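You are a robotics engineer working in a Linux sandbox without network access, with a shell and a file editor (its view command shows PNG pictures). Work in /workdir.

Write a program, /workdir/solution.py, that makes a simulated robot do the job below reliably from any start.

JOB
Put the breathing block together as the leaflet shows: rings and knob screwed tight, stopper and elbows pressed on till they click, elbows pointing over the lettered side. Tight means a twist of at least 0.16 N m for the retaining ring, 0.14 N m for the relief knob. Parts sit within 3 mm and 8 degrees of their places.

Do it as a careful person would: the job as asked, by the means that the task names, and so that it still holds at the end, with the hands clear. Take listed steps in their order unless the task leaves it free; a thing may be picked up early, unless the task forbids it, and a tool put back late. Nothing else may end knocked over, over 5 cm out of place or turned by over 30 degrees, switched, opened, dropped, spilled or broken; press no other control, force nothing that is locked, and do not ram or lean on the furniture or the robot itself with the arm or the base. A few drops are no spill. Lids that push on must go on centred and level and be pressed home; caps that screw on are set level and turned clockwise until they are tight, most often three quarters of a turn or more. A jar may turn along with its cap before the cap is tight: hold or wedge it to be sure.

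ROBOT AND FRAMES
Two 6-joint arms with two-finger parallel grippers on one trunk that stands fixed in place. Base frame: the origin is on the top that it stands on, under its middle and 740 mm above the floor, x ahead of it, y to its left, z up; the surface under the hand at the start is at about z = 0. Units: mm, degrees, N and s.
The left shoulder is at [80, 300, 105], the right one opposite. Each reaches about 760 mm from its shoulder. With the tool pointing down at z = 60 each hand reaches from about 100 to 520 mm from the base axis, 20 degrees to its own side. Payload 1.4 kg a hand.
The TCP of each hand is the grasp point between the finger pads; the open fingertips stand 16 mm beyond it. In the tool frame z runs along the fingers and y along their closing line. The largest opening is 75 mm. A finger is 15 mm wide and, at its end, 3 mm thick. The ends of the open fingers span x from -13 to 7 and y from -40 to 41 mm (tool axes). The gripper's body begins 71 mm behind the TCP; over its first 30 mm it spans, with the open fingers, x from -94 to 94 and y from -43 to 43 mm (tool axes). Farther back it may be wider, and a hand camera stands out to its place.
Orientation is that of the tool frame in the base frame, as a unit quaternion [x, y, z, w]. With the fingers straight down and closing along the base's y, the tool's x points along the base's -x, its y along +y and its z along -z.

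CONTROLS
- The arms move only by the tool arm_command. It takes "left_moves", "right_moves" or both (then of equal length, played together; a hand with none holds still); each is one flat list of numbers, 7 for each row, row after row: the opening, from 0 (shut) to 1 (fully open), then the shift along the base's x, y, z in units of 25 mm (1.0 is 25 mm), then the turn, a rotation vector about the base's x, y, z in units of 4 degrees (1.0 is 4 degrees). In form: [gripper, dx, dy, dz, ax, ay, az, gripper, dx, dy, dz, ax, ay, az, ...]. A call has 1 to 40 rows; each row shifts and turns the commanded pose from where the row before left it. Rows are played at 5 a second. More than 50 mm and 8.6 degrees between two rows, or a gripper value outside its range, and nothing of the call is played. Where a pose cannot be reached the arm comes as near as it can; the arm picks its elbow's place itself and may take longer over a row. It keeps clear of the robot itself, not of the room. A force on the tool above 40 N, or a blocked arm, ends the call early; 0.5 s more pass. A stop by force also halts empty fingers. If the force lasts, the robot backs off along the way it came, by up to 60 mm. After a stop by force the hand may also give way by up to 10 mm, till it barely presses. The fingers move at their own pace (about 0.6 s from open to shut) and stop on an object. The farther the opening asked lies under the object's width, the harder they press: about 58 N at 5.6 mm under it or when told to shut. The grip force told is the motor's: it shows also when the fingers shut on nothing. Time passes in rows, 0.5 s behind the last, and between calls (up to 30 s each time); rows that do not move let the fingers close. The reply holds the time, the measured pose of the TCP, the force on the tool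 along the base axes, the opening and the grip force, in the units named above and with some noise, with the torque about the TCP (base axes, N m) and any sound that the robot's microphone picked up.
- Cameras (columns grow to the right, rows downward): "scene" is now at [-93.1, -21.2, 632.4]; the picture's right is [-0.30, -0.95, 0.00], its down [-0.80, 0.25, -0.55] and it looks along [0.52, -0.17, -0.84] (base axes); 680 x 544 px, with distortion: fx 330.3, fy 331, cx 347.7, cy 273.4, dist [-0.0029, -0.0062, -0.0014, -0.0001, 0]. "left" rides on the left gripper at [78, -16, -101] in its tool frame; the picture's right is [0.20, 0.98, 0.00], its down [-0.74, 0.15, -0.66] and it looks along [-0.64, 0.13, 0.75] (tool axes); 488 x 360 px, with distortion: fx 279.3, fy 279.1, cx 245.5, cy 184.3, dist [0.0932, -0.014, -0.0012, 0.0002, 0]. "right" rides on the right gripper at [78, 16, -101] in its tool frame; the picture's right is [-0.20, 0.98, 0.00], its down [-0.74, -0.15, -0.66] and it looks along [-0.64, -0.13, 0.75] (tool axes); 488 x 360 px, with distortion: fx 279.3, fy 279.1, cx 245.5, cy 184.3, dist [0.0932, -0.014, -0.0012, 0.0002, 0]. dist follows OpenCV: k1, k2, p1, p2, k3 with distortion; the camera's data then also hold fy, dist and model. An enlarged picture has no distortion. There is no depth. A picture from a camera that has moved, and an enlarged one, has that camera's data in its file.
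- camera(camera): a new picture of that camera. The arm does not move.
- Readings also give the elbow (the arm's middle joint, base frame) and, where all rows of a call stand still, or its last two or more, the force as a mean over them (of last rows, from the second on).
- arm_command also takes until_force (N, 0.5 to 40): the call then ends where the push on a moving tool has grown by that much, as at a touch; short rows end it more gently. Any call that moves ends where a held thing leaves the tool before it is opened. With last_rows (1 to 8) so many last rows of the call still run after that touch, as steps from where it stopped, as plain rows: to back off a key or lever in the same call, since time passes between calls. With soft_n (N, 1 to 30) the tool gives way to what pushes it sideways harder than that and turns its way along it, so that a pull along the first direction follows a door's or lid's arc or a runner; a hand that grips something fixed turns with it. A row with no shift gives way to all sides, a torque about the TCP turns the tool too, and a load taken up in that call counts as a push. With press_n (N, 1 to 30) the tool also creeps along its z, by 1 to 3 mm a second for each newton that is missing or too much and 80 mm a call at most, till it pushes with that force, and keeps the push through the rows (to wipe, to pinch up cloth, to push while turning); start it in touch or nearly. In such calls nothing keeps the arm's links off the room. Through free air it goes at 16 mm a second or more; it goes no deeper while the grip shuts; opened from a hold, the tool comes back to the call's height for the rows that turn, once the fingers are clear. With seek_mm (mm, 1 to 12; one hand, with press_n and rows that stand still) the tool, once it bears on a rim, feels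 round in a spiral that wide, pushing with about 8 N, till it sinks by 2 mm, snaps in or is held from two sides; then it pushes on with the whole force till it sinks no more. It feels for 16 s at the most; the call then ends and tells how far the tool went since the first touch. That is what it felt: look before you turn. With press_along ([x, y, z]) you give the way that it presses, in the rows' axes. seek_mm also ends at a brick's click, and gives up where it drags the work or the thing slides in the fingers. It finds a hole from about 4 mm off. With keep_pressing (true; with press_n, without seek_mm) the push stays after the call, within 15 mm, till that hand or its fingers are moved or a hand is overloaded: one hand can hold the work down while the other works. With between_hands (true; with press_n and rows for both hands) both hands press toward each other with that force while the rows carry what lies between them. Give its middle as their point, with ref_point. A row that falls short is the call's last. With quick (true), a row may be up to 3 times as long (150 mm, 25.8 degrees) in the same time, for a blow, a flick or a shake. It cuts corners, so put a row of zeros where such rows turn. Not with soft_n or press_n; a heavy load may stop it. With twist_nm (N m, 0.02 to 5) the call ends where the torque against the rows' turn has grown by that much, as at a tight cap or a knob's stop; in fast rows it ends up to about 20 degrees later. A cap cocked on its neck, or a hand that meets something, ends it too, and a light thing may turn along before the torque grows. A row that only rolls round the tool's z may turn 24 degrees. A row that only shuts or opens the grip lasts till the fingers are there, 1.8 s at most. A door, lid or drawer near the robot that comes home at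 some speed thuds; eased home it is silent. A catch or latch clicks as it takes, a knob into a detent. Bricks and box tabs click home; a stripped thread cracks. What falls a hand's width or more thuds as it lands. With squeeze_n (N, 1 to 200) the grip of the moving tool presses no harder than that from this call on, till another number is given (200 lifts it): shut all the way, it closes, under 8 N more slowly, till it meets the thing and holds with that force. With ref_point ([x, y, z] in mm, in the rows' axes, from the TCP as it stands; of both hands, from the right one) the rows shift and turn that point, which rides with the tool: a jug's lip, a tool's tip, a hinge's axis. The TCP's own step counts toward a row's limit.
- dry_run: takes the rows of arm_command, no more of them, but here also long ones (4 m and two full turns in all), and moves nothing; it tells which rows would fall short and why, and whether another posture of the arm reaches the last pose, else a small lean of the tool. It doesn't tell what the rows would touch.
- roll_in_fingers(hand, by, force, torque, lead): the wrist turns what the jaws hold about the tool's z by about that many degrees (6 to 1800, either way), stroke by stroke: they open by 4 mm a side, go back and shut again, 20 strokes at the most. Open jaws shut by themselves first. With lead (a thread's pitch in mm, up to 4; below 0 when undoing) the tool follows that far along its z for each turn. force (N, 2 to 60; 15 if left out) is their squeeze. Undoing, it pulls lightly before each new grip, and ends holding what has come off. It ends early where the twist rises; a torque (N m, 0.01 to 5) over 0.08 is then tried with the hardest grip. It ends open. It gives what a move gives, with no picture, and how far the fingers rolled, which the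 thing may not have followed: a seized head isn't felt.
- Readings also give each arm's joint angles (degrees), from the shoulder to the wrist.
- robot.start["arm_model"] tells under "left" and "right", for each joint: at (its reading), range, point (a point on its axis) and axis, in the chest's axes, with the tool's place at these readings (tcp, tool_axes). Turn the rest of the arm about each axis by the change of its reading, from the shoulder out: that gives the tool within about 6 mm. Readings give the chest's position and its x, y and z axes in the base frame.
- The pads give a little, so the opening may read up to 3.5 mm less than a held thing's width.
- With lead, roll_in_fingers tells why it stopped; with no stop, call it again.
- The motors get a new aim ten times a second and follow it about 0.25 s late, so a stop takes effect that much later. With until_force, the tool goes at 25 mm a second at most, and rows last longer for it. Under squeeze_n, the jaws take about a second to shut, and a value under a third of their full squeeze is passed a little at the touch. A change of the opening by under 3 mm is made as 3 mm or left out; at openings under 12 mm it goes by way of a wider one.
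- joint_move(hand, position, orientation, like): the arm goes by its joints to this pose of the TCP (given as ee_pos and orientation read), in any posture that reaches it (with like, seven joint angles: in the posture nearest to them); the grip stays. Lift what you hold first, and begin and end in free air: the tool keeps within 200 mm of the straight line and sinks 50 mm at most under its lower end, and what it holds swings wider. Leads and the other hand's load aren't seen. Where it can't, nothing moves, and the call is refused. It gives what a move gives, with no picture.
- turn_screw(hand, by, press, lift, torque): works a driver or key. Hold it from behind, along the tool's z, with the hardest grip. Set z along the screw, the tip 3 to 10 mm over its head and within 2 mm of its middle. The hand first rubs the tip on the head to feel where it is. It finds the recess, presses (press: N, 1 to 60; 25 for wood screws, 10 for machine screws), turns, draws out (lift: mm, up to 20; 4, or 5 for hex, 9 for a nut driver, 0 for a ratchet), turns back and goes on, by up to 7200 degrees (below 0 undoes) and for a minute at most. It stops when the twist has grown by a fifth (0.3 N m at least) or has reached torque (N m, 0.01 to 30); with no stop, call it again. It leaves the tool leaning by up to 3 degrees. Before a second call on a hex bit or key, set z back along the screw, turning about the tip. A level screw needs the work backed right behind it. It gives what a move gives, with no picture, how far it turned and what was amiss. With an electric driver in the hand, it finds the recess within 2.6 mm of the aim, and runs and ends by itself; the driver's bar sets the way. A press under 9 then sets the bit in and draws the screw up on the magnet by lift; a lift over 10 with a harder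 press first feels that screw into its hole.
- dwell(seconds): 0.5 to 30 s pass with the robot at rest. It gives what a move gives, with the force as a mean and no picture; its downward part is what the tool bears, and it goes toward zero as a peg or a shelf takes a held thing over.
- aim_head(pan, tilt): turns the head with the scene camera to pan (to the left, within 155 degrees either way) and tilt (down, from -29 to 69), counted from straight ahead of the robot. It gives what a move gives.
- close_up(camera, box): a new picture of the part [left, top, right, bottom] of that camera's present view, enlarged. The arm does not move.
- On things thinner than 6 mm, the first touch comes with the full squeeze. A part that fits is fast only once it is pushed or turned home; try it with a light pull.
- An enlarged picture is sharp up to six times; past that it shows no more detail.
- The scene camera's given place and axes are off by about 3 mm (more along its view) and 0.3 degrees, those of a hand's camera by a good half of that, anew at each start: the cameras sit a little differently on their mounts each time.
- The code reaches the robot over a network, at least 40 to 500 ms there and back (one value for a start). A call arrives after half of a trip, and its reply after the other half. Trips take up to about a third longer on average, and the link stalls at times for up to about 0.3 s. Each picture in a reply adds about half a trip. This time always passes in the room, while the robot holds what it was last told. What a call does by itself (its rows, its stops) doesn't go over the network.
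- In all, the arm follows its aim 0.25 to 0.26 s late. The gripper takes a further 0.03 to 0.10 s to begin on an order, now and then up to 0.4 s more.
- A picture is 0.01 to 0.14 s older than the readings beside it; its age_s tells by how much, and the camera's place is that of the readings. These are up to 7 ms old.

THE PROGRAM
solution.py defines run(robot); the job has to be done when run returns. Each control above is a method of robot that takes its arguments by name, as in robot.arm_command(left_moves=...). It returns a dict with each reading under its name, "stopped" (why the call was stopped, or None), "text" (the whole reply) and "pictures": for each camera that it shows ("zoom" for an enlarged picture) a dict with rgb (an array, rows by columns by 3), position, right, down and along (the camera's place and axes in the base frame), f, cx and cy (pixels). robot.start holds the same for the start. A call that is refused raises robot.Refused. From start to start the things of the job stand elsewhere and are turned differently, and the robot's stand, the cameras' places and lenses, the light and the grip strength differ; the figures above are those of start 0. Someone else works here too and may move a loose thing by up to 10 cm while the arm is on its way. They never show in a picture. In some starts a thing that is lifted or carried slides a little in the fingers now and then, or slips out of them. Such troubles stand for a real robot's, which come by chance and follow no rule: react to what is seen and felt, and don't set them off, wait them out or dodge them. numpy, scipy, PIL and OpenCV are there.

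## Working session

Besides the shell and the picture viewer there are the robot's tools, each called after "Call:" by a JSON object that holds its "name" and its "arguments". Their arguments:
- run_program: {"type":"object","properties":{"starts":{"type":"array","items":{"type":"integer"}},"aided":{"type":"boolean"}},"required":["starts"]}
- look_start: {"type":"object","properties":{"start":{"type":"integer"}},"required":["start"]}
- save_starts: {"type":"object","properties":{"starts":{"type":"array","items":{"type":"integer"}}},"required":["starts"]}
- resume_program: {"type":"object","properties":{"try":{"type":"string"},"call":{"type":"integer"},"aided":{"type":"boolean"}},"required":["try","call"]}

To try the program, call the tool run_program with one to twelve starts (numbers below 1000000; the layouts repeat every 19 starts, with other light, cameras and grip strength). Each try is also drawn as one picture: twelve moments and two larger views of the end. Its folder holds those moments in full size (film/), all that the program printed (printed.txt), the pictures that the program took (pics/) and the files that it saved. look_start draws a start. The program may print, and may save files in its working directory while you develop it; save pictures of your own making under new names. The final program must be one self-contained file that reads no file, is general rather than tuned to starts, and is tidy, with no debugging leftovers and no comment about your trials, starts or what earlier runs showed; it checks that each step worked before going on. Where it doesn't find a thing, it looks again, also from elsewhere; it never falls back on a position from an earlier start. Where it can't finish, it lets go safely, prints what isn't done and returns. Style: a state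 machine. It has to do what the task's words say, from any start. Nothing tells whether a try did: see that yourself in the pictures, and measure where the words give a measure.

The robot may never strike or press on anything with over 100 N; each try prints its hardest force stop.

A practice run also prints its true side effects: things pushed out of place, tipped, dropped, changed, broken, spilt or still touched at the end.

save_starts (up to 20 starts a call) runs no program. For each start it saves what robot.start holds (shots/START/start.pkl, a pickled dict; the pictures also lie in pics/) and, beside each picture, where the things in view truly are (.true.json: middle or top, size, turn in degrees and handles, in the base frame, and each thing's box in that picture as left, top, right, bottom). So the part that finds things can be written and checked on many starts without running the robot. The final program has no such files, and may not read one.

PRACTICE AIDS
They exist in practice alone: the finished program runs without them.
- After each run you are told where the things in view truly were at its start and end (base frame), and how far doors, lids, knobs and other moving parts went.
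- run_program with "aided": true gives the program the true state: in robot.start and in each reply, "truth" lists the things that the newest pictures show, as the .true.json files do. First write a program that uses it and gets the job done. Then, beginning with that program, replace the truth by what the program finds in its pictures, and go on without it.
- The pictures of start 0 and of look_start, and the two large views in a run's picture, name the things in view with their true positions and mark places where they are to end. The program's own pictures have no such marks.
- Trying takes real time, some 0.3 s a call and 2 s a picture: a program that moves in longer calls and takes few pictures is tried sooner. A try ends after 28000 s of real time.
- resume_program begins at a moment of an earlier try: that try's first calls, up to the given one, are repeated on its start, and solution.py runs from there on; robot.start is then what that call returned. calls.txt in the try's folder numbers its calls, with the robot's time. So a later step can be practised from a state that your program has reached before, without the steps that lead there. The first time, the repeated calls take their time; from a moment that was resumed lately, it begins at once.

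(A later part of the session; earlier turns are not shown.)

```bash
cd /workdir && cat src/a_* src/b_* src/c_*
```

```text
"""Put the breathing block together as its leaflet shows.

The scene camera finds the block and the loose parts. The hand cameras calibrate the arms on the
block, guide each grasp, and measure the held part against its port before it goes in. All seeing
is done by fitting the known outlines of the things to the edges in a picture.
Units are mm, degrees, N and N m. Poses are 4 x 4 matrices.
"""
from contextlib import suppress
from copy import copy
from dataclasses import dataclass
from enum import Enum
from itertools import islice, product

import cv2
import numpy as np
from numpy.linalg import inv, norm
from scipy.optimize import least_squares
from scipy.spatial.transform import Rotation


class Setback(Exception):
    """A step did not go as it should."""


# ---------------------------------------------------------------------------------- poses

X, Y, Z = np.eye(3)


def pose(place=(0, 0, 0), turn=(0, 0, 0)):
    """Pose, or stack of poses, from a place and a rotation vector."""
    place, turn = np.broadcast_arrays(np.asarray(place, float), np.asarray(turn, float))
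    shape = place.shape[:-1]
    result = np.zeros(shape + (4, 4))
    result[..., :3, :3] = Rotation.from_rotvec(np.radians(turn).reshape(-1, 3)).as_matrix().reshape(shape + (3, 3))
    result[..., :3, 3] = place
    result[..., 3, 3] = 1
    return result


def about(axis, degrees):
    return pose(turn=np.multiply.outer(degrees, axis))


def along(axis, distance):
    return pose(np.multiply.outer(distance, axis))


def apply(frame, points):
    """Points given in a frame, or in each of a stack of frames, as seen from outside it."""
    points = np.asarray(points, float)
    if points.ndim == 1:
        return frame[..., :3, :3] @ points + frame[..., :3, 3]
    return points @ frame[..., :3, :3].swapaxes(-1, -2) + frame[..., None, :3, 3]


def change(old, new):
    """Shift and rotation vector, in the outer axes, that lead from one pose to another."""
    turn = new[..., :3, :3] @ old[..., :3, :3].swapaxes(-1, -2)
    turn = Rotation.from_matrix(turn.reshape(-1, 3, 3)).as_rotvec(degrees=True).reshape(turn.shape[:-1])
    return np.concatenate([new[..., :3, 3] - old[..., :3, 3], turn], -1)


def changed(old, step, pivot=(0, 0, 0)):
    """A pose shifted and turned, in the outer axes, about a point of its own."""
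    centre = apply(old, pivot)
    return pose(centre + step[..., :3], step[..., 3:]) @ pose(-centre) @ old


def yaw_of(frame):
    """Bearing of a frame whose y axis is about level."""
    return wrapped(bearing(frame[:, 1]) - 90)


def lean_of(frame):
    return np.degrees(np.arccos(np.clip(frame[..., 2, 2], -1, 1)))


def bearing(vector):
    return np.degrees(np.arctan2(vector[..., 1], vector[..., 0]))


def wrapped(degrees):
    return (degrees + 180) % 360 - 180


def aligning(a, b):
    """The shortest rotation that takes direction a to direction b."""
    axis = np.cross(a, b)
    return about(axis / (norm(axis) + 1e-12), np.degrees(np.arctan2(norm(axis), a @ b)))


# ---------------------------------------------------------------------------------- shapes

class Turned:
    """A solid of revolution. Its profile runs up the outside, as (radius, height) corners."""

    def __init__(self, profile, place=pose(), unseen=(), clear=False):
        self.profile = np.array(profile, float)
        self.place, self.clear = place, clear
        self.circles = [c for i, c in enumerate(self.profile) if c[0] > 0 and i not in unseen]
        self.radius, self.top = self.profile.max(0)
        self.foot = self.profile[:, 1].min()

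    def edges(self, eye, step):
        """Points and tangents of the circles and of the side outlines."""
        eye = apply(inv(self.place), eye)
        points, tangents = [], []
        for radius, height in self.circles:
            a = np.linspace(0, 2 * np.pi, max(6, int(2 * np.pi * radius / step)), endpoint=False) + height
            points.append(np.c_[radius * np.cos(a), radius * np.sin(a), height + 0 * a])
            tangents.append(np.c_[-np.sin(a), np.cos(a), 0 * a])
        for (radius, low), (_, high) in zip(self.profile, self.profile[1:]):
            if high - low > 4 and radius < norm(eye[:2]):
                heights = np.linspace(low + 1, high - 1, max(2, int((high - low) / step)))
                for side in (-1, 1):
                    a = np.arctan2(eye[1], eye[0]) + side * np.arccos(radius / norm(eye[:2]))
                    points.append(np.outer(heights, Z) + [radius * np.cos(a), radius * np.sin(a), 0])
                    tangents.append(np.tile(Z, (len(heights), 1)))
        return apply(self.place, np.vstack(points)), np.vstack(tangents) @ self.place[:3, :3].T

    def hides(self, points, eye):
        hidden = np.zeros(len(points), bool)
        if self.clear:
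            return hidden
        back = inv(self.place)
        points = apply(back, points)
        rays = apply(back, eye) - points
        rays /= norm(rays, axis=1, keepdims=True)
        middle = Z * (self.top + self.foot) / 2
        near = norm(np.cross(middle - points, rays), axis=1) < np.hypot(self.radius, self.top - middle[2])
        p, d = points[near], rays[near]
        (r0, z0), (dr, dz) = self.profile[:-1].T, np.diff(self.profile, axis=0).T
        dz = np.where(abs(dz) < 1e-3, 1e-3, dz)
        u, v = r0 + dr / dz * (p[:, 2:] - z0), dr / dz * d[:, 2:]
        a = (d[:, :2] ** 2).sum(1, keepdims=True) - v * v + 1e-12
        b = (p[:, :2] * d[:, :2]).sum(1, keepdims=True) - u * v
        square = b * b - a * ((p[:, :2] ** 2).sum(1, keepdims=True) - u * u)
        for side in (-1, 1):
            way = (side * np.sqrt(abs(square)) - b) / a
            share = (p[:, 2:] + way * d[:, 2:] - z0) / dz
            hidden[near] |= ((square > 0) & (way > 0.35) & (share >= 0) & (share <= 1)).any(1)
        return hidden


class Lines:
    """Straight edges, given as pairs of end points."""

    def __init__(self, ends):
        self.ends = np.array(ends, float)
        self.length = norm(self.ends[:, 1] - self.ends[:, 0], axis=1).sum()

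    def edges(self, eye, step):
        points, tangents = [], []
        for a, b in self.ends:
            shares = np.linspace(0.08, 0.92, max(2, int(norm(b - a) / step)))
            points.append(a + np.outer(shares, b - a))
            tangents.append(np.tile((b - a) / norm(b - a), (len(shares), 1)))
        return np.vstack(points), np.vstack(tangents)

    def hides(self, points, eye):
        return np.zeros(len(points), bool)


def rectangle(half, height):
    corners = [(x * half[0], y * half[1], height) for x, y in ((1, 1), (-1, 1), (-1, -1), (1, -1), (1, 1))]
    return Lines(list(zip(corners, corners[1:])))


class Shape:
    """Several pieces in one frame."""

    def __init__(self, *pieces):
        self.pieces = pieces

    def edges(self, eye, step):
        points, tangents = map(np.vstack, zip(*(piece.edges(eye, step) for piece in self.pieces)))
        shown = ~self.hides(points, eye)
        return points[shown], tangents[shown]

    def hides(self, points, eye):
        return np.any([piece.hides(points, eye) for piece in self.pieces], axis=0)


class Placed:
    """A shape at a pose."""

    def __init__(self, shape, place):
        self.shape, self.place = shape, place

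    def edges(self, eye, step):
        points, tangents = self.shape.edges(apply(inv(self.place), eye), step)
        return apply(self.place, points), tangents @ self.place[:3, :3].T

    def hides(self, points, eye):
        back = inv(self.place)
        return self.shape.hides(apply(back, points), apply(back, eye))


class Fingers(Lines):
    """Both fingers at one opening, in the tool frame."""
    CORNERS = np.array([(8.36, 21.0, -50.06), (8.15, 6.32, -14.47), (7.93, 1.64, 12.61), (7.2, -0.78, 12.56),
                        (-2.62, -0.91, 12.35), (-15.03, -0.88, -1.37), (-41.88, 0.91, -31.27)])

    def __init__(self, opening):
        self.half = opening / 2
        corners = self.CORNERS + Y * self.half
        super().__init__([(a * side, b * side) for side in (X + Y + Z, X - Y + Z)
                          for a, b in zip(corners, corners[1:])])

    def hides(self, points, eye):
        rays = eye - points
        way = (8 - points[:, 0]) / rays[:, 0]
        _, y, z = (points + way[:, None] * rays).T
        thickness = np.interp(z, (-50, -14, 13), (22, 7.3, 2.7))
        hidden = (way > 0) & (z < 13.5) & (abs(y) > self.half - 1.5) & (abs(y) < self.half + thickness)
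        hidden |= (way > 0) & (z < -56)
        for side in (-1, 1):
            way = (side * (self.half - 1.5) - points[:, 1]) / (rays[:, 1] + 1e-9)
            x, _, z = (points + way[:, None] * rays).T
            hidden |= (way > 0) & (x < 8) & (z < 14) & (z < 17 + 1.1 * x)
        return hidden


# ---------------------------------------------------------------------------------- seeing

@dataclass
class Fit:
    """A fitted pose. The score is the share of the outline that lies on edges of the picture."""
    place: np.ndarray
    score: float = 0.0


class Lens:
    """Projection of one picture."""

    def __init__(self, picture, place=None):
        self.size = np.array(picture["rgb"].shape[1::-1])
        self.focal = np.array([picture["f"], picture.get("fy", picture["f"])])
        self.centre = np.array([picture["cx"], picture["cy"]])
        self.distortion = picture.get("dist", np.zeros(5))
        if place is None:
            axes = np.array([picture["right"], picture["down"], picture["along"]]).T
            place = pose(picture["position"], Rotation.from_matrix(axes).as_rotvec(degrees=True))
        self.place, self.eye = place, place[:3, 3]

    def depth(self, points):
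        return (points - self.eye) @ self.place[:3, 2]

    def pixels(self, points):
        local = (points - self.eye) @ self.place[:3, :3]
        x, y = np.moveaxis(np.clip(local[..., :2] / np.maximum(local[..., 2:], 1e-3), -2, 2), -1, 0)
        k1, k2, p1, p2, k3 = self.distortion
        r = x * x + y * y
        k = 1 + r * (k1 + r * (k2 + r * k3)) + 2 * p1 * y + 2 * p2 * x
        return np.stack([x * k + p2 * r, y * k + p1 * r], -1) * self.focal + self.centre

    def on_level(self, pixel, height):
        """The point at a given height that a pixel shows."""
        aim = np.array(pixel, float)
        for _ in range(4):
            ray = self.place[:3, :3] @ np.r_[(aim - self.centre) / self.focal, 1]
            aim += pixel - self.pixels(self.eye + ray)
        return self.eye + ray * (height - self.eye[2]) / min(ray[2], -1e-3)

    def shows(self, pixels, border=3):
        return ((pixels > border) & (pixels < self.size - 1 - border)).all(-1)

    def box_round(self, point, radius):
        """The part of the picture, enlarged six times at most, that holds a ball."""
        half = np.clip(radius * self.focal[1] / max(self.depth(point), 1) / self.size[1], 1 / 12, 1 / 2) * self.size
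        middle = np.clip(self.pixels(point), half, self.size - half)
        return np.r_[middle - half, middle + half].tolist()


class View(Lens):
    """A picture with its edges. Covers are the shapes that may stand before what is sought."""
    BINS = 8

    def __init__(self, picture, place=None, covers=()):
        super().__init__(picture, place)
        self.picture, self.covers = picture, list(covers)
        image = cv2.GaussianBlur(picture["rgb"].astype(np.float32), (0, 0), 0.8)
        self.dx, self.dy = cv2.Scharr(image, -1, 1, 0) / 32, cv2.Scharr(image, -1, 0, 1) / 32
        self.slope = np.sqrt((self.dx ** 2 + self.dy ** 2).mean(-1))
        self.grain = float(np.clip(np.quantile(self.slope[::3, ::3], 0.4), 0.3, 1.5))
        self.hsv = cv2.cvtColor(image / 255, cv2.COLOR_RGB2HSV)
        self.maps, self.masks = self.direction_maps(), {}

    def covered(self, covers):
        view = copy(self)
        view.covers = covers
        return view

    def tinted(self, tint):
        """Mask of the pixels at or beside a colour."""
        if tint not in self.masks:
            off = self.hsv - np.float32(tint[::2])
            off[..., 0] = wrapped(off[..., 0])
            self.masks[tint] = cv2.dilate((abs(off) <= tint[1::2]).all(-1).astype(np.uint8), np.ones((5, 5)))
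        return self.masks[tint]

    def sample(self, layer, pixels):
        flat = pixels.astype(np.float32).reshape(len(pixels), -1, 2)
        return cv2.remap(layer, flat, None, cv2.INTER_CUBIC).reshape(pixels.shape[:-1] + layer.shape[2:])

    def outline(self, shape, place, step, covered=True):
        """Visible edge points of a shape, with their pixels and their normals in the picture."""
        points, tangents = Placed(shape, place).edges(self.eye, step)
        shown = self.shows(self.pixels(points))
        for cover in self.covers if covered else ():
            shown[shown] = ~cover.hides(points[shown], self.eye)
        points, tangents = points[shown], tangents[shown]
        pixels = self.pixels(points)
        run = self.pixels(points + 0.05 * tangents) - pixels
        return points, pixels, run[:, ::-1] * (1, -1) / (norm(run, axis=1, keepdims=True) + 1e-12)

    def direction_maps(self):
        """For each direction, a blurred map of the edges that run that way."""
        strength = np.maximum(self.slope - 1.5 * self.grain, 0)
        strength /= strength + 4 * self.grain
        angle = np.arctan2(2 * (self.dx * self.dy).sum(-1), (self.dx ** 2 - self.dy ** 2).sum(-1))
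        return np.array([cv2.GaussianBlur(strength * (np.maximum(np.cos(angle - a), 0) ** 2 - 0.25), (0, 0), 1.3)
                         for a in np.linspace(0, 2 * np.pi, self.BINS, endpoint=False, dtype=np.float32)])

    def search(self, lines, spots, yaws, tint=None):
        """Likely poses of a large shape of straight edges among spots and yaws, the best first."""
        maps = self.maps * (1 if tint is None else self.tinted(tint))
        maps = np.array([cv2.GaussianBlur(layer, (0, 0), 1.5) for layer in maps])
        scores = []
        for yaw in yaws:
            points, tangents = Placed(lines, about(Z, yaw)).edges(self.eye, lines.length / 60)
            pixels = self.pixels(spots[:, None] + points)
            run = self.pixels(spots[:, None] + points + tangents) - pixels
            bins = np.round((bearing(run) + 90) / 180 * self.BINS).astype(int) % self.BINS
            x, y = np.moveaxis(np.clip(np.round(pixels).astype(int), 0, self.size - 1), -1, 0)
            scores.append((maps[bins, y, x] * self.shows(pixels)).mean(1))
        turns, scores = np.argmax(scores, 0), np.max(scores, 0)
        while scores.max() > 0:
            best = scores.argmax()
            yield pose(spots[best], Z * yaws[turns[best]])
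            scores[norm(spots - spots[best], axis=1) < 20] = 0

    def scan(self, shape, stances, middle, tint, step, reach=60):
        """Likely poses of a small shape anywhere in the picture, the best first. Stances are poses over the origin."""
        mask = self.tinted(tint)
        maps, found = self.maps * mask, []
        for cell in np.mgrid[reach:self.size[0] + reach:2 * reach, reach:self.size[1] + reach:2 * reach].reshape(2, -1).T:
            x, y = cell = np.minimum(cell, self.size - reach)
            if not mask[y - reach:y + reach, x - reach:x + reach].any():
                continue
            for stance in stances:
                centre = apply(stance, middle)
                spot = self.on_level(cell, centre[2])
                if self.depth(spot) > 2 * self.focal[0]:
                    break
                _, pixels, normals = self.outline(shape, pose(spot - centre) @ stance, step, covered=False)
                scores = self.shift_scores(maps, pixels, normals, reach)
                shift = np.array(cv2.minMaxLoc(scores)[3]) - reach
                found.append(Fit(pose(self.on_level(cell + shift, centre[2]) - centre) @ stance, scores.max()))
        return sorted(found, key=lambda fit: -fit.score)

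    def shift_scores(self, maps, pixels, normals, reach):
        """How well an outline matches at each shift of up to so many pixels."""
        bins = np.round(bearing(normals) / 180 * self.BINS).astype(int) % self.BINS
        scores = np.zeros((2 * reach + 1, 2 * reach + 1), np.float32)
        for (x, y), k in zip((np.round(pixels).astype(int) - reach).tolist(), bins):
            patch = maps[k][max(y, 0):y + 2 * reach + 1, max(x, 0):x + 2 * reach + 1]
            top, left = max(-y, 0), max(-x, 0)
            scores[top:top + patch.shape[0], left:left + patch.shape[1]] += patch
        return scores / max(len(pixels), 1)

    def crossings(self, pixels, normals, reach, count):
        """Offsets and weights of the strongest edges met along each normal."""
        ways = np.arange(-reach - 1, reach + 1.01, 0.5)
        probes = pixels[:, None] + normals[:, None] * ways[:, None]
        dx, dy = self.sample(self.dx, probes), self.sample(self.dy, probes)
        nx, ny = normals.T.astype(np.float32)[:, :, None, None]
        across = np.sqrt(((dx * nx + dy * ny) ** 2).mean(-1))
        aslant = np.sqrt(((dy * nx - dx * ny) ** 2).mean(-1))
        a, b, c = across[:, :-2], across[:, 1:-1], across[:, 2:]
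        strength = np.maximum(b - 1.5 * aslant[:, 1:-1] - self.grain, 0)
        weights = np.where((b > a) & (b >= c), strength / (strength + 3 * self.grain), 0)
        offsets = ways[1:-1] + 0.25 * (a - c) / np.minimum(a - 2 * b + c, -1e-6)
        best = np.argsort(-weights, 1)[:, :count]
        return np.take_along_axis(offsets, best, 1).astype(np.float32), np.take_along_axis(weights, best, 1)

    def rates(self, points, pivot):
        """Pixels that each point moves for a unit of shift, and of turn about the pivot."""
        arms = np.radians(points - pivot)
        moves = np.stack([axis + 0 * arms for axis in (X, Y, Z)] + [np.cross(axis, arms) for axis in (X, Y, Z)], 1)
        return (self.pixels(points[:, None] + 0.01 * moves) - self.pixels(points)[:, None]) / 0.01

    def locate(self, shape, guess, doubt, middle, step, peaks=2):
        """Fit a shape near a guessed pose. Doubt gives the guess's likely error in shift and turn."""
        doubt = np.maximum(np.array(doubt, float), 1e-3)
        points, pixels, normals = self.outline(shape, guess, step)
        if len(points) < 20:
            return Fit(guess)
        prior = np.diag(doubt ** -2)
        rate = self.rates(points, apply(guess, middle)).mean(0)
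        spread = inv(prior + rate @ rate.T / 2)
        reach = int(np.clip(3 * norm(rate * doubt[:, None], axis=0).max(), 3, 120))
        scores = self.shift_scores(self.maps, pixels, normals, reach)
        tops = np.argwhere((scores == cv2.dilate(scores, np.ones((11, 11)))) & (scores >= 0.6 * scores.max()))
        tops = sorted(tops, key=lambda top: -scores[tuple(top)])[:peaks]
        scatter = np.random.default_rng(0).normal(size=(40, 6)) @ np.linalg.cholesky(spread).T
        scatter[0] = 0
        fits = [Fit(guess)]
        for top in tops:
            fit = Fit(changed(guess, spread @ rate @ (top[::-1] - reach) / 2, middle))
            for trials, span, blur in ((scatter, 14, 3.0), (0.3 * scatter[:10], 5, 1.5), (scatter[:1], 3, 0.8)):
                fit = self.refine(shape, fit.place, guess, prior, middle, step, trials, span, blur)
            fits.append(fit)
        return max(fits, key=lambda fit: fit.score)

    def refine(self, shape, place, guess, prior, middle, step, trials, span, blur):
        """Draw the outline onto the nearest edges from several trial poses and keep the best."""
        points, pixels, normals = self.outline(shape, place, step)
        if len(points) < 20:
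            return Fit(place)
        offsets, weights = self.crossings(pixels, normals, span, 2 + span // 4)
        slopes = np.einsum("nij,nj->ni", self.rates(points, apply(place, middle)), normals)
        drift = change(guess @ pose(middle), place @ pose(middle))
        trust = 300 / max(len(points), 150)
        for width in np.geomspace(blur, max(blur / 2.5, 0.7), 8):
            misses = offsets - (trials @ slopes.T).astype(np.float32)[..., None]
            pulls = weights * np.exp(misses ** 2 * np.float32(-0.5 / width ** 2))
            nearest = pulls.argmax(-1)[..., None]
            miss, pull = (np.take_along_axis(a, nearest, -1)[..., 0] for a in (misses, pulls))
            stiffness = trust * (pull[:, None] * slopes.T) @ slopes + prior
            force = trust * (pull * miss) @ slopes - (drift + trials) @ prior
            trials = trials + np.linalg.solve(stiffness, force[..., None])[..., 0]
        best = pull.sum(1).argmax()
        return Fit(changed(place, trials[best], middle), float(pull[best].mean()))

    def support(self, shape, place, tint, step):
        """How well a placed shape is borne out by edges on all of its sides, and by its colour if one is given."""
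        _, pixels, normals = self.outline(shape, place, step)
        if len(pixels) < 20 or not self.shows(self.pixels(Placed(shape, place).edges(self.eye, step)[0])).mean() > 0.7:
            return 0.0
        offsets, weights = self.crossings(pixels, normals, 3, 2)
        pulls = (weights * np.exp(-offsets ** 2)).max(1)
        outward = normals * np.sign(((pixels - pixels.mean(0)) * normals).sum(1, keepdims=True))
        sides = (bearing(outward) // 45 % 8).astype(int)
        counts = np.bincount(sides)
        shares = (np.bincount(sides, pulls) + pulls.mean()) / (counts + 1)
        x, y = np.round(pixels).astype(int).T
        colour = np.sqrt(self.tinted(tint)[y, x].mean()) if tint else 1
        return float(colour / np.mean(1 / (shares + 0.02)))
```

```bash
cd /workdir && cat src/d_* src/e_* src/f_*
```

```text
# ---------------------------------------------------------------------------------- the kit

def port(x, y, outer, bore, top, floor):
    return Turned([(outer, 40), (outer, top - 0.9), (outer - 0.9, top), (bore + 1.2, top), (bore, top - 1.2),
                   (bore, 40), (floor, 40.25), (0, 40.25)], pose((x, y, 0)), unseen=(5,))


# The block's frame is on the table under its middle. Its lettered side faces along -y.
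PORTS = {
    "INSP valve": port(-82, 30, 23.1, 18.9, 56, 11.9),
    "EXP valve": port(0, 30, 23.1, 18.9, 56, 11.9),
    "relief": port(82, 30, 17.1, 10.95, 62, 6.85),
    "INSP": port(-82, -42, 13.5, 9.5, 54, 5.9),
    "EXP": port(0, -42, 13.5, 9.5, 54, 5.9),
    "oxygen": port(82, -42, 13.0, 8.5, 50, 5.9),
}
VALVES, RELIEF, HOSES, OXYGEN = ("INSP valve", "EXP valve"), ("relief",), ("INSP", "EXP"), ("oxygen",)
BLOCK_HALF, BLOCK_TOP = (120, 70), 40
BLOCK, BLOCK_RIM = Shape(*PORTS.values()), rectangle(BLOCK_HALF, BLOCK_TOP)

TRAY_HALF, TRAY_FLOOR, TRAY_TOP = (130, 120), 8, 14
TRAY_MAT = rectangle((125, 115), 10)

# The leaflet leans back. Its frame is at the middle of its lower edge.
LEAFLET_HALF, LEAFLET_TOP = 210, np.array([0, 134, 265])
LEAFLET = Lines([[X * x + LEAFLET_TOP * v / 297 for x in (-210, 210)] for v in (0, 96, 183, 270, 297)]
                + [[X * x + LEAFLET_TOP * v / 297 for v in (0, 297)] for x in (-210, -200, -120, 40, 200, 210)]
                + [[X * x + LEAFLET_TOP * v / 297 for v in (96, 270)] for x in (-40, 120)])

# Colours, as the middle and the half width of their hue, saturation and value.
MINT, GREEN = (152, 22, 0.45, 0.25, 0.7, 0.35), (138, 20, 0.8, 0.25, 0.5, 0.45)
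BLUE, RED, YELLOW = (215, 20, 0.75, 0.3, 0.6, 0.45), (5, 20, 0.75, 0.3, 0.6, 0.45), (48, 22, 0.75, 0.3, 0.6, 0.45)
BLACK, WHITE = (0, 180, 0.5, 0.5, 0, 0.38), (0, 180, 0, 0.25, 1, 0.5)
GREY, CLEAR = (0, 180, 0, 0.28, 0.5, 0.42), (0, 180, 0, 0.42, 1, 0.75)


@dataclass(eq=False)
class Kind:
    """A kind of part. Its frame is at the middle of its foot, with z up as it is mounted."""
    name: str
    ports: tuple
    joint: str          # loose, screw or press
    tint: tuple
    shape: Shape
    width: float        # where it is gripped
    hold: float         # height on the part that the fingertips reach down to
    entry: float        # height of its foot over the table where it first meets its port
    rest: float         # height of its foot when it is home
    clarity: float = 0.6        # the usual score of its outline
    either_way_up: bool = False

    def __post_init__(self):
        self.body = self.shape.pieces[0]
        self.round = len(self.shape.pieces) == 1
        self.height, self.radius = self.body.top, self.body.radius
        self.middle = Z * self.height / 2
        self.size = np.hypot(self.radius if self.round else SPOUT.top, self.height / 2)
        radii, heights = self.body.profile.T
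        self.tipping = np.degrees(np.arctan2(radii[heights == 0].max(), self.height / 2))
        self.belly = heights[radii.argmax()]

    def stances(self, fallen):
        """The poses in which it can rest on level ground: the upright ones, or all the others."""
        yaws = np.arange(0, 360, 15)
        if not fallen:
            return [pose()] if self.round else list(about(Z, yaws))
        hull = cv2.convexHull(np.float32(np.r_[self.body.profile, self.body.profile * (-1, 1)]))[:, 0]
        stances = []
        for corner, (dr, dz) in zip(hull, np.roll(hull, -1, 0) - hull):
            down = np.array([dz, 0, -dr]) / np.hypot(dr, dz)
            stance = along(Z, down[::2] @ corner) @ about(Y, bearing(np.array([-down[2], down[0]])))
            if not self.round:
                stance = stance @ about(Z, 10 * np.sign(dz))        # it rolls onto its spout
            if dz > 8 or (dz < -8 and not self.round):
                stances += list(about(Z, yaws[:12 if self.either_way_up else None]) @ stance)
        if not self.either_way_up:
            stances += [upright @ pose(Z * self.height, X * 180) for upright in self.stances(False)]
        return stances


SEAT = Kind("valve seat", VALVES, "loose", BLACK, Shape(Turned(
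    [(0, 0), (17.5, 0), (18.45, 1), (18.45, 7.9), (15.65, 7.9), (15.65, 24.8), (14.45, 26), (12.55, 26), (4, 26),
     (2.3, 26), (2.3, 39.5), (0.9, 41), (0, 41)])), width=31.3, hold=17, entry=56, rest=40)
DISC = Kind("valve disc", VALVES, "loose", WHITE, Shape(Turned(
    [(2.85, 0), (13.55, 0), (13.55, 2), (6, 2), (6, 12), (2.85, 12), (2.85, 0)], unseen=(6,))),
    width=12, hold=5, entry=81, rest=66, clarity=0.65)
DOME = Kind("valve dome", VALVES, "loose", CLEAR, Shape(Turned(
    [(17.5, 0), (18.45, 0.9), (18.45, 6), (22.55, 6), (22.55, 9), (18.5, 9), (18.5, 34.2), (17, 35.7), (0, 37),
     (0, 34.7), (16.3, 33.3), (16.3, 0.9)], unseen=(0,), clear=True)), width=37, hold=20, entry=66, rest=50, clarity=0.37)
RING = Kind("retaining ring", VALVES, "screw", BLUE, Shape(Turned(
    [(24.2, 0), (27.95, 0), (27.95, 15.2), (27.15, 16), (19.07, 16), (19.07, 13), (24.2, 13), (24.2, 0)],
    unseen=(7,))), width=55.5, hold=4, entry=73, rest=46.7)
POPPET = Kind("relief poppet", RELIEF, "loose", YELLOW, Shape(Turned(
    [(0, 0), (9.5, 0), (10.5, 1), (10.5, 3.9), (6.17, 3.9), (6.17, 30.65), (4.72, 32), (0, 32)])),
    width=12.3, hold=21, entry=62, rest=40)
SPRING = Kind("relief spring", RELIEF, "loose", GREY, Shape(Turned(
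    [(6.9, 0), (9.8, 0), (9.8, 1.9), (9.4, 1.9), (9.4, 27.8), (9.8, 27.8), (9.8, 29.7), (6.9, 29.7), (6.9, 27.8),
     (6.9, 0)], unseen=(3, 4, 9))), width=19.6, hold=18, entry=72, rest=44, clarity=0.55, either_way_up=True)
KNOB = Kind("relief knob", RELIEF, "screw", RED, Shape(Turned(
    [(0, 0), (21.9, 0), (21.9, 29.3), (19.44, 31.9), (12.04, 31.9), (0, 31.9)])),
    width=43.8, hold=14, entry=64, rest=50)
SENSOR = Kind("flow sensor", HOSES, "loose", YELLOW, Shape(Turned(
    [(5.45, 0), (8, 0), (9, 1), (9, 11.9), (9, 16.1), (9, 27), (8, 28), (5.45, 28), (5.45, 0)], unseen=(8,))),
    width=18, hold=16, entry=54, rest=40, either_way_up=True)
SPOUT = Turned([(10.55, 13), (10.55, 38.4), (8.8, 38.4), (8.8, 13)], pose((0, 0, 24.7), (90, 0, 0)), unseen=(0, 3))
ELBOW = Kind("hose elbow", HOSES, "press", GREY, Shape(Turned(
    [(0, 0), (17, 0), (17, 35), (14, 38), (0, 38)]), SPOUT), width=34, hold=18, entry=68, rest=40, clarity=0.55)
STOPPER = Kind("port stopper", OXYGEN, "press", GREEN, Shape(Turned(
    [(0, 0), (6.7, 0), (7.7, 1), (7.7, 9), (12.95, 9), (12.95, 19.5), (11.45, 21), (0, 21)])),
    width=25.9, hold=11, entry=50, rest=41)
KINDS = (SEAT, DISC, DOME, RING, POPPET, SPRING, KNOB, SENSOR, ELBOW, STOPPER)      # in the leaflet's order


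# ---------------------------------------------------------------------------------- the arms

LIMITS = np.array([(-145, 145), (-80, 110), (22, 165), (-82, 82), (-75, 75), (-113, 113)], float)
WRIST, TIP = np.array([(-44, 0, -166.3), (0, 0, 14.5)])         # in the tool frame
UPPER_ARM, FOREARM, PALM, CROOK = 264, 252.3, 74, 13.75
FRICTION = np.array([0.15, 0.15, 0.15, 0.45, 0.5, 0.55])         # degrees by which a moving joint trails
ROW_UNITS = np.array([25, 25, 25, 4, 4, 4])
FULL_OPENING = 75
RISE, PARKED = np.array([(0, -5, 0, 0, 0, 0), (140, 30, 50, 70, 0, 0)], float)
FOLDED = (-12, 97, 68, 0)                                        # shoulder, elbow, nod and sway
TRUNK = ((0, 0, 700, 60), (0, 0, 50, 95))                        # as upright cylinders: x, y, top and radius


def slant(degrees):
    return np.multiply.outer(np.sin(np.radians(degrees)), X) + np.multiply.outer(np.cos(np.radians(degrees)), Z)


def forward(joints):
    """Tool pose over the arm's foot for these joint angles."""
    swing, shoulder, elbow, nod, sway, roll = np.moveaxis(joints, -1, 0)
    pitch = shoulder + elbow + nod
    wrist = (20, 0, 105.1) + UPPER_ARM * slant(shoulder) + FOREARM * slant(shoulder + elbow - CROOK) + PALM * slant(pitch)
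    return about(Z, swing) @ pose(wrist) @ about(Y, pitch) @ about(X, sway) @ about(Z, roll) @ pose(-WRIST)


def inverse(tool):
    """Joint angles for a tool pose over the arm's foot. Out of reach, the elbow lies beyond its limit."""
    wrist = apply(tool, WRIST)
    swing = bearing(wrist)
    local = about(Z, -swing) @ tool
    pitch = np.degrees(np.arctan2(local[..., 0, 2], local[..., 2, 2])) % 360
    span = apply(local, WRIST) - (20, 0, 105.1) - PALM * slant(pitch)
    length = norm(span, axis=-1)
    lift, bend = np.degrees(np.arccos(np.clip([
        (UPPER_ARM ** 2 + length ** 2 - FOREARM ** 2) / (2 * UPPER_ARM * length),
        (length ** 2 - UPPER_ARM ** 2 - FOREARM ** 2) / (2 * UPPER_ARM * FOREARM)], -1, 1)))
    shoulder, elbow = bearing(span[..., ::-2]) - lift, bend + CROOK
    sway = -np.degrees(np.arcsin(np.clip(local[..., 1, 2], -1, 1)))
    return np.stack([swing, shoulder, elbow, pitch - shoulder - elbow, sway, bearing(local[..., 1, 1::-1])], -1)


def leeway(joints):
    """Degrees left to the nearest joint limit."""
    return np.minimum(joints - LIMITS[:, 0], LIMITS[:, 1] - joints).min(-1)


def hand(yaw, tilt):
    """Tool orientation with a level closing line, whose fingers lean from straight down toward a bearing."""
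    return about(Z, yaw) @ about(Y, 180 - np.asarray(tilt, float))


def sweep(stations, pace=42):
    """Rows of joint angles that pass through stations, at so many mm a row, and ease off at both ends."""
    fine = np.vstack([np.linspace(a, b, 30) for a, b in zip(stations, stations[1:])])
    tools = forward(fine)
    steps = change(tools[:-1], tools[1:])
    rows = np.r_[0, np.maximum(norm(steps[:, :3], axis=1) / pace, norm(steps[:, 3:], axis=1) / 7).cumsum()]
    count = int(rows[-1]) + 3
    paces = np.minimum(np.minimum(np.arange(count), np.arange(count)[::-1]) + 1, 3)
    return np.array([np.interp(paces.cumsum() / paces.sum() * rows[-1], rows, angle) for angle in fine.T]).T


class Arm:
    """One arm. It keeps a model of where the tool truly is for given readings, and moves by that model."""
    # Likely errors: joint zeros, sag of three joints, backlash of the swing, pose of the foot, pose of the tool.
    DOUBT = np.r_[[2.0] * 6, [0.7] * 3, 0.1, [4.0] * 3, 0.6, 0.6, 0.1, [1.5] * 3, [0.3] * 3]

    def __init__(self, robot, side):
        self.robot, self.side = robot, side
        self.outward = 1 if side == "left" else -1
        self.signs = np.array([-self.outward, 1, 1, 1, -self.outward, -self.outward])
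        self.foot = pose(np.multiply(robot.start["arm_model"][side]["point"][0], (1, 1, 0)))
        self.errors, self.lag, self.backlash = np.zeros(len(self.DOUBT)), np.zeros(6), 0.0
        self.joints, self.opening = np.zeros(6), FULL_OPENING
        self.read(robot.start)
        self.aim, self.wanted, self.ways = self.joints, self.joints, np.zeros(6)
        self.picture, self.calibrated = robot.start["pictures"][side], False
        self.mount = inv(self.tool) @ Lens(self.picture).place

    def read(self, reply):
        """Take in a reply. The rounded joint angles and the noisy tool pose are merged."""
        angles = (np.delete(reply[self.side + "_joint angles"], 2) - (0, 0, 0, 0, 90, 0)) * self.signs
        turn = Rotation.from_quat(reply[self.side + "_orientation"]).as_rotvec(degrees=True)
        noise = np.array([0.12, 0.12, 0.12, 0.06, 0.06, 0.06])
        miss = change(self.foot @ forward(angles), pose(reply[self.side + "_ee_pos"], turn)) / noise
        rates = self.rates(angles) / noise
        angles += np.linalg.solve(rates @ rates.T + np.eye(6) / 0.035 ** 2, rates @ miss)
        self.backlash = np.clip(self.backlash + (angles[0] - self.joints[0]) / 0.15, -1, 1)
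        self.joints, self.reply = angles, reply
        self.width = reply[self.side + "_grip_width"]
        self.force, self.moment = np.array(reply[self.side + "_ft_force"]), np.array(reply[self.side + "_moment"])

    @staticmethod
    def rates(joints):
        """Shift and turn of the tool for a degree of each joint, one row for each."""
        return change(forward(joints), forward(joints + 0.01 * np.eye(6))) / 0.01

    @staticmethod
    def bends(joints, errors):
        upper, fore, palm = np.moveaxis(np.sin(np.radians(joints[..., 1:4].cumsum(-1) - (0, CROOK, 0))), -1, 0)
        bends = errors[:6] + 0 * joints
        bends[..., 1:4] += errors[6:9] * np.stack([1.4 * upper + fore + 0.3 * palm, fore + 0.3 * palm, palm], -1)
        return bends

    def tool_at(self, joints, errors=None, backlash=0.0):
        errors = self.errors if errors is None else errors
        true = joints + self.bends(joints, errors)
        true[..., 0] -= (0.1 + errors[9]) * backlash
        return self.foot @ pose(errors[10:13], errors[13:16]) @ forward(true) @ pose(errors[16:19], errors[19:])

    def joints_for(self, tool):
        errors = self.errors
        true = inverse(inv(self.foot @ pose(errors[10:13], errors[13:16])) @ tool @ inv(pose(errors[16:19], errors[19:])))
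        return true - self.bends(true - self.bends(true, errors), errors)

    @property
    def tool(self):
        return self.tool_at(self.joints, backlash=self.backlash)

    def calibrate(self, sightings):
        """Fit the errors to sightings, each of readings, backlash and the tool pose seen. Tell the misses."""
        joints, backlash, seen = map(np.array, zip(*sightings))

        def misses(errors):
            miss = change(self.tool_at(joints, errors, backlash), seen) / (0.3, 0.3, 0.3, 0.15, 0.15, 0.15)
            return np.r_[miss.ravel(), errors / self.DOUBT]

        self.errors = least_squares(misses, self.errors, loss="soft_l1", f_scale=2.5).x
        return norm(change(self.tool_at(joints, backlash=backlash), seen)[:, :3], axis=1)

    def play(self, aims, **options):
        """Send joint aims as rows, and tell why they were stopped, if they were."""
        for first in range(0, len(aims), 40):
            tools = forward(np.vstack([self.aim, aims[first:first + 40]]))
            rows = np.insert(change(tools[:-1], tools[1:]) / ROW_UNITS, 0, self.opening / FULL_OPENING, 1)
            try:
                self.read(self.robot.arm_command(**{self.side + "_moves": rows.ravel().tolist()}, **options))
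            except self.robot.Refused as refusal:
                self.wanted = self.aim - self.lag
                return str(refusal)
            self.aim = aims[first:first + 40][-1]
            short = norm(change(tools[-1], forward(self.joints))[:3]) > 16 + 2 * norm(self.force)
            if self.reply["stopped"] or short:
                self.aim, self.wanted, self.ways, self.lag = self.joints, self.joints, np.zeros(6), np.zeros(6)
                return self.reply["stopped"] or "the arm fell short"
        return None

    def follow(self, path, **options):
        """Go through joint angles, leading each joint by its friction and its lasting lag."""
        aims = []
        for joints in path:
            self.ways = np.clip(self.ways + (joints - self.wanted) / FRICTION, -1, 1)
            self.wanted = joints
            aims.append(joints + self.lag + FRICTION * self.ways)
        return self.play(np.clip(aims + aims[-1:], *LIMITS.T), **options)

    def go(self, path, free=True):
        """Follow a path to its end. Moves in free air teach the lasting lag."""
        start = self.wanted
        stopped = self.follow(path)
        if stopped:
            raise Setback(stopped)
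        if free:
            miss, rates = self.wanted - self.joints_for(self.tool), self.rates(self.joints)[:, :3]
            wrist = 0.3 * miss[3:] * (abs(self.wanted - start)[3:] > 3)
            rest = np.linalg.solve(rates[:3].T, np.clip(0.6 * miss @ rates, -3, 3) - wrist @ rates[3:])
            self.lag = np.clip(self.lag + np.r_[rest, wrist], -3, 3)

    @property
    def goal(self):
        return self.tool_at(self.wanted)

    def move(self, goal, pace=12, free=True):
        """Go straight to a tool pose, at so many mm a row."""
        step = change(self.goal, goal)
        rows = int(max(norm(step[:3]) / pace, norm(step[3:]) / 6)) + 1
        self.go(self.joints_for(changed(self.goal, np.outer(np.arange(1, rows + 1) / rows, step))), free)

    def high_way(self, joints):
        """Stations that rise, fold the arm, swing it round high over the bench, and come down to joint angles."""
        start, end = ([angles, angles + RISE, np.r_[angles[0], FOLDED, angles[5]]] for angles in (self.wanted, joints))
        return start + end[::-1]

    def travel(self, joints):
        self.go(sweep(self.high_way(joints)))

    def park(self):
        """Get out of the way of the other arm and of the scene camera."""
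        parked = PARKED * (self.outward, 1, 1, 1, 1, 1)
        if abs(self.wanted - parked).max() > 3:
            self.travel(parked)

    def grip(self, opening, squeeze=200):
        self.opening = min(opening, FULL_OPENING)
        self.play(np.array([self.aim] * 2), squeeze_n=squeeze)

    def look(self, covers=(), point=None, radius=None):
        """A picture of the hand's camera, enlarged round a point if one is given."""
        place = self.tool @ self.mount
        if point is None:
            picture = self.robot.camera(camera=self.side)["pictures"][self.side]
        else:
            box = Lens(self.picture, place).box_round(point, radius)
            picture = self.robot.close_up(camera=self.side, box=box)["pictures"]["zoom"]
        return View(picture, place, [Placed(Fingers(self.width), self.tool), *covers])

    def find_mount(self):
        """Correct the camera's place on the hand by where it sees the fingers."""
        view = View(self.look().picture, self.mount)
        fit = view.locate(Fingers(self.width), pose(), (2, 2, 2, 0.15, 0.15, 0.15), view.eye, 1.2)
        if fit.score > 0.4:
            self.mount = inv(fit.place) @ self.mount


# ---------------------------------------------------------------------------------- the bench

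@dataclass(eq=False)
class Part:
    kind: Kind
    place: np.ndarray
    merit: float = 1.0      # how clearly it was seen, about 1 for a good sighting
    port: str = None        # set once it is mounted
    hidden: bool = False    # only a hand camera has seen it

    @property
    def middle(self):
        return apply(self.place, self.kind.middle)

    @property
    def lean(self):
        """By how much it has fallen over about its y axis, or zero if it stands."""
        lean = np.degrees(np.arctan2(-self.place[2, 0], self.place[2, 2]))
        return lean if abs(lean) > 45 else 0.0

    @property
    def turn_doubt(self):
        """The likely error of its yaw, if the yaw shows."""
        return 0 if self.kind.round and abs(self.place[2, 2]) > 0.9 else 8

    def likenesses(self):
        """Its pose, and for a fallen part the pose that looks the same but rights it the other way round."""
        if self.lean and self.kind.either_way_up:
            return self.place, self.place @ pose(2 * self.kind.middle, X * 180)
        if self.kind.round and abs(self.lean) > 160:
            return self.place, self.place @ about(Z, 180)
        return (self.place,)

    def posts(self):
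        """Upright cylinders that enclose the part, each as x, y, top and radius."""
        profile, slope = self.kind.body.profile, np.sin(np.radians(lean_of(self.place)))
        levels, posts = self.kind.height * np.array([0, 0.25, 0.65, 1]), []
        for low, high in zip(levels, levels[1:]):
            radius, ends = profile[profile[:, 1] > low, 0].max(), apply(self.place, np.outer((low, high), Z))
            posts.append((*ends[:, :2].mean(0), ends[:, 2].max() + radius * slope, radius + slope))
        if not self.kind.round:
            posts += [(*apply(self.place @ SPOUT.place, Z * way) + Z * SPOUT.radius, 13) for way in (20, 30)]
        return posts


def lowest(kind, place):
    """Height of the lowest point of a part."""
    radii, heights = kind.body.profile.T
    return place[2, 3] + (heights * place[2, 2] - radii * norm(place[2, :2])).min()


def box_distance(frame, points, half):
    """Level distance of points from a rectangle, negative inside it."""
    beyond = abs(apply(inv(frame), points)[..., :2]) - half
    return norm(np.maximum(beyond, 0), axis=-1) + np.minimum(beyond.max(-1), 0)


def table_grid(step):
    return np.mgrid[80:760:step, -780:781:step, 0:1].reshape(3, -1).T.astype(float)


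class Bench:
    """Where things are, as last seen."""

    def __init__(self, feet):
        self.feet = feet
        self.block = self.leaflet = None
        self.trays, self.parts = [], []

    def ground(self, point):
        if box_distance(self.block, point, BLOCK_HALF) < 0:
            return BLOCK_TOP
        return TRAY_FLOOR * any(box_distance(tray, point, TRAY_HALF) < 0 for tray in self.trays)

    def seat_of(self, kind, port):
        return self.block @ PORTS[port].place @ along(Z, kind.rest)

    def is_home(self, part, port):
        off = inv(self.seat_of(part.kind, port)) @ part.place
        return norm(off[:3, 3]) < 2.8 and lean_of(off) < 7 and (part.kind.round or abs(yaw_of(off)) < 7)

    def set_block(self, block):
        self.block = block
        for part in self.parts:
            if part.port:
                part.place = self.seat_of(part.kind, part.port)

    def port_under(self, part):
        return next((port for port in part.kind.ports
                     if norm((self.seat_of(part.kind, port) - part.place)[:2, 3]) < 5), None)

    def block_shape(self):
        """The ports with all that is mounted on them."""
        return Shape(BLOCK, *(Placed(part.kind.shape, PORTS[part.port].place @ along(Z, part.kind.rest))
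                              for part in self.parts if part.port))

    def loose(self, kind):
        return [part for part in self.parts if part.kind is kind and not part.port]

    def stack(self, port):
        return sorted((part for part in self.parts if part.port == port), key=lambda part: KINDS.index(part.kind))

    def open_steps(self):
        """What is still to be mounted, and where, in the leaflet's order."""
        done = [(part.kind, part.port) for part in self.parts]
        return [(kind, port) for kind in KINDS for port in kind.ports if (kind, port) not in done]

    def lacking(self, merit=0):
        """The kinds of which too few have been seen so clearly."""
        return [kind for kind in KINDS
                if sum(part.kind is kind and part.merit > merit for part in self.parts) < len(kind.ports)]

    def covers(self, without=None):
        return [Placed(part.kind.shape, part.place) for part in self.parts if part is not without]

    def has_room_for(self, part):
        """Whether a loose part could lie there: not in a port or in the robot, nor behind the leaflet."""
        if self.leaflet is not None:
            x, y, _ = apply(inv(self.leaflet), part.middle)
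            if y > 0 and abs(x) < LEAFLET_HALF + 0.3 * y:
                return False
        half = min(part.kind.radius, part.kind.height / 2) if 0 < abs(part.lean) < 160 else part.kind.radius
        return (all(norm(part.middle[:2] - (self.block @ port.place)[:2, 3]) > port.radius + 0.7 * half
                    for port in PORTS.values())
                and all(norm(part.middle[:2] - foot[:2, 3]) > 70 for foot in (pose(), *self.feet)))

    def distance(self, points, without=()):
        """Distance of points from the nearest thing that rises from the table or from the floor of a tray."""
        shape, points = points.shape[:-1], points.reshape(-1, 3)
        x, y, z = np.float32(points.T.copy())
        gap = np.maximum(box_distance(self.block, points, BLOCK_HALF), z - BLOCK_TOP)
        for tray in self.trays:
            gap = np.minimum(gap, np.maximum(abs(box_distance(tray, points, TRAY_HALF) + 2) - 2, z - TRAY_TOP))
        if self.leaflet is not None:
            across, back, _ = apply(inv(self.leaflet), points).T
            before = (z * LEAFLET_TOP[1] - back * LEAFLET_TOP[2]) / norm(LEAFLET_TOP)
            gap = np.minimum(gap, np.max([abs(across) - LEAFLET_HALF, z - LEAFLET_TOP[2], before], axis=0) - 4)
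        posts = [*TRUNK, *((*foot[:2, 3], 400, 55) for foot in self.feet)]
        posts += [(*apply(self.block @ port.place, Z * port.top), port.radius)
                  for name, port in PORTS.items() if name not in without]
        posts += [post for part in self.parts if part not in without for post in part.posts()]
        for post_x, post_y, top, radius in np.float32(posts):
            gap = np.minimum(gap, np.maximum(np.sqrt((x - post_x) ** 2 + (y - post_y) ** 2) - radius, z - top))
        return gap.reshape(shape)
```

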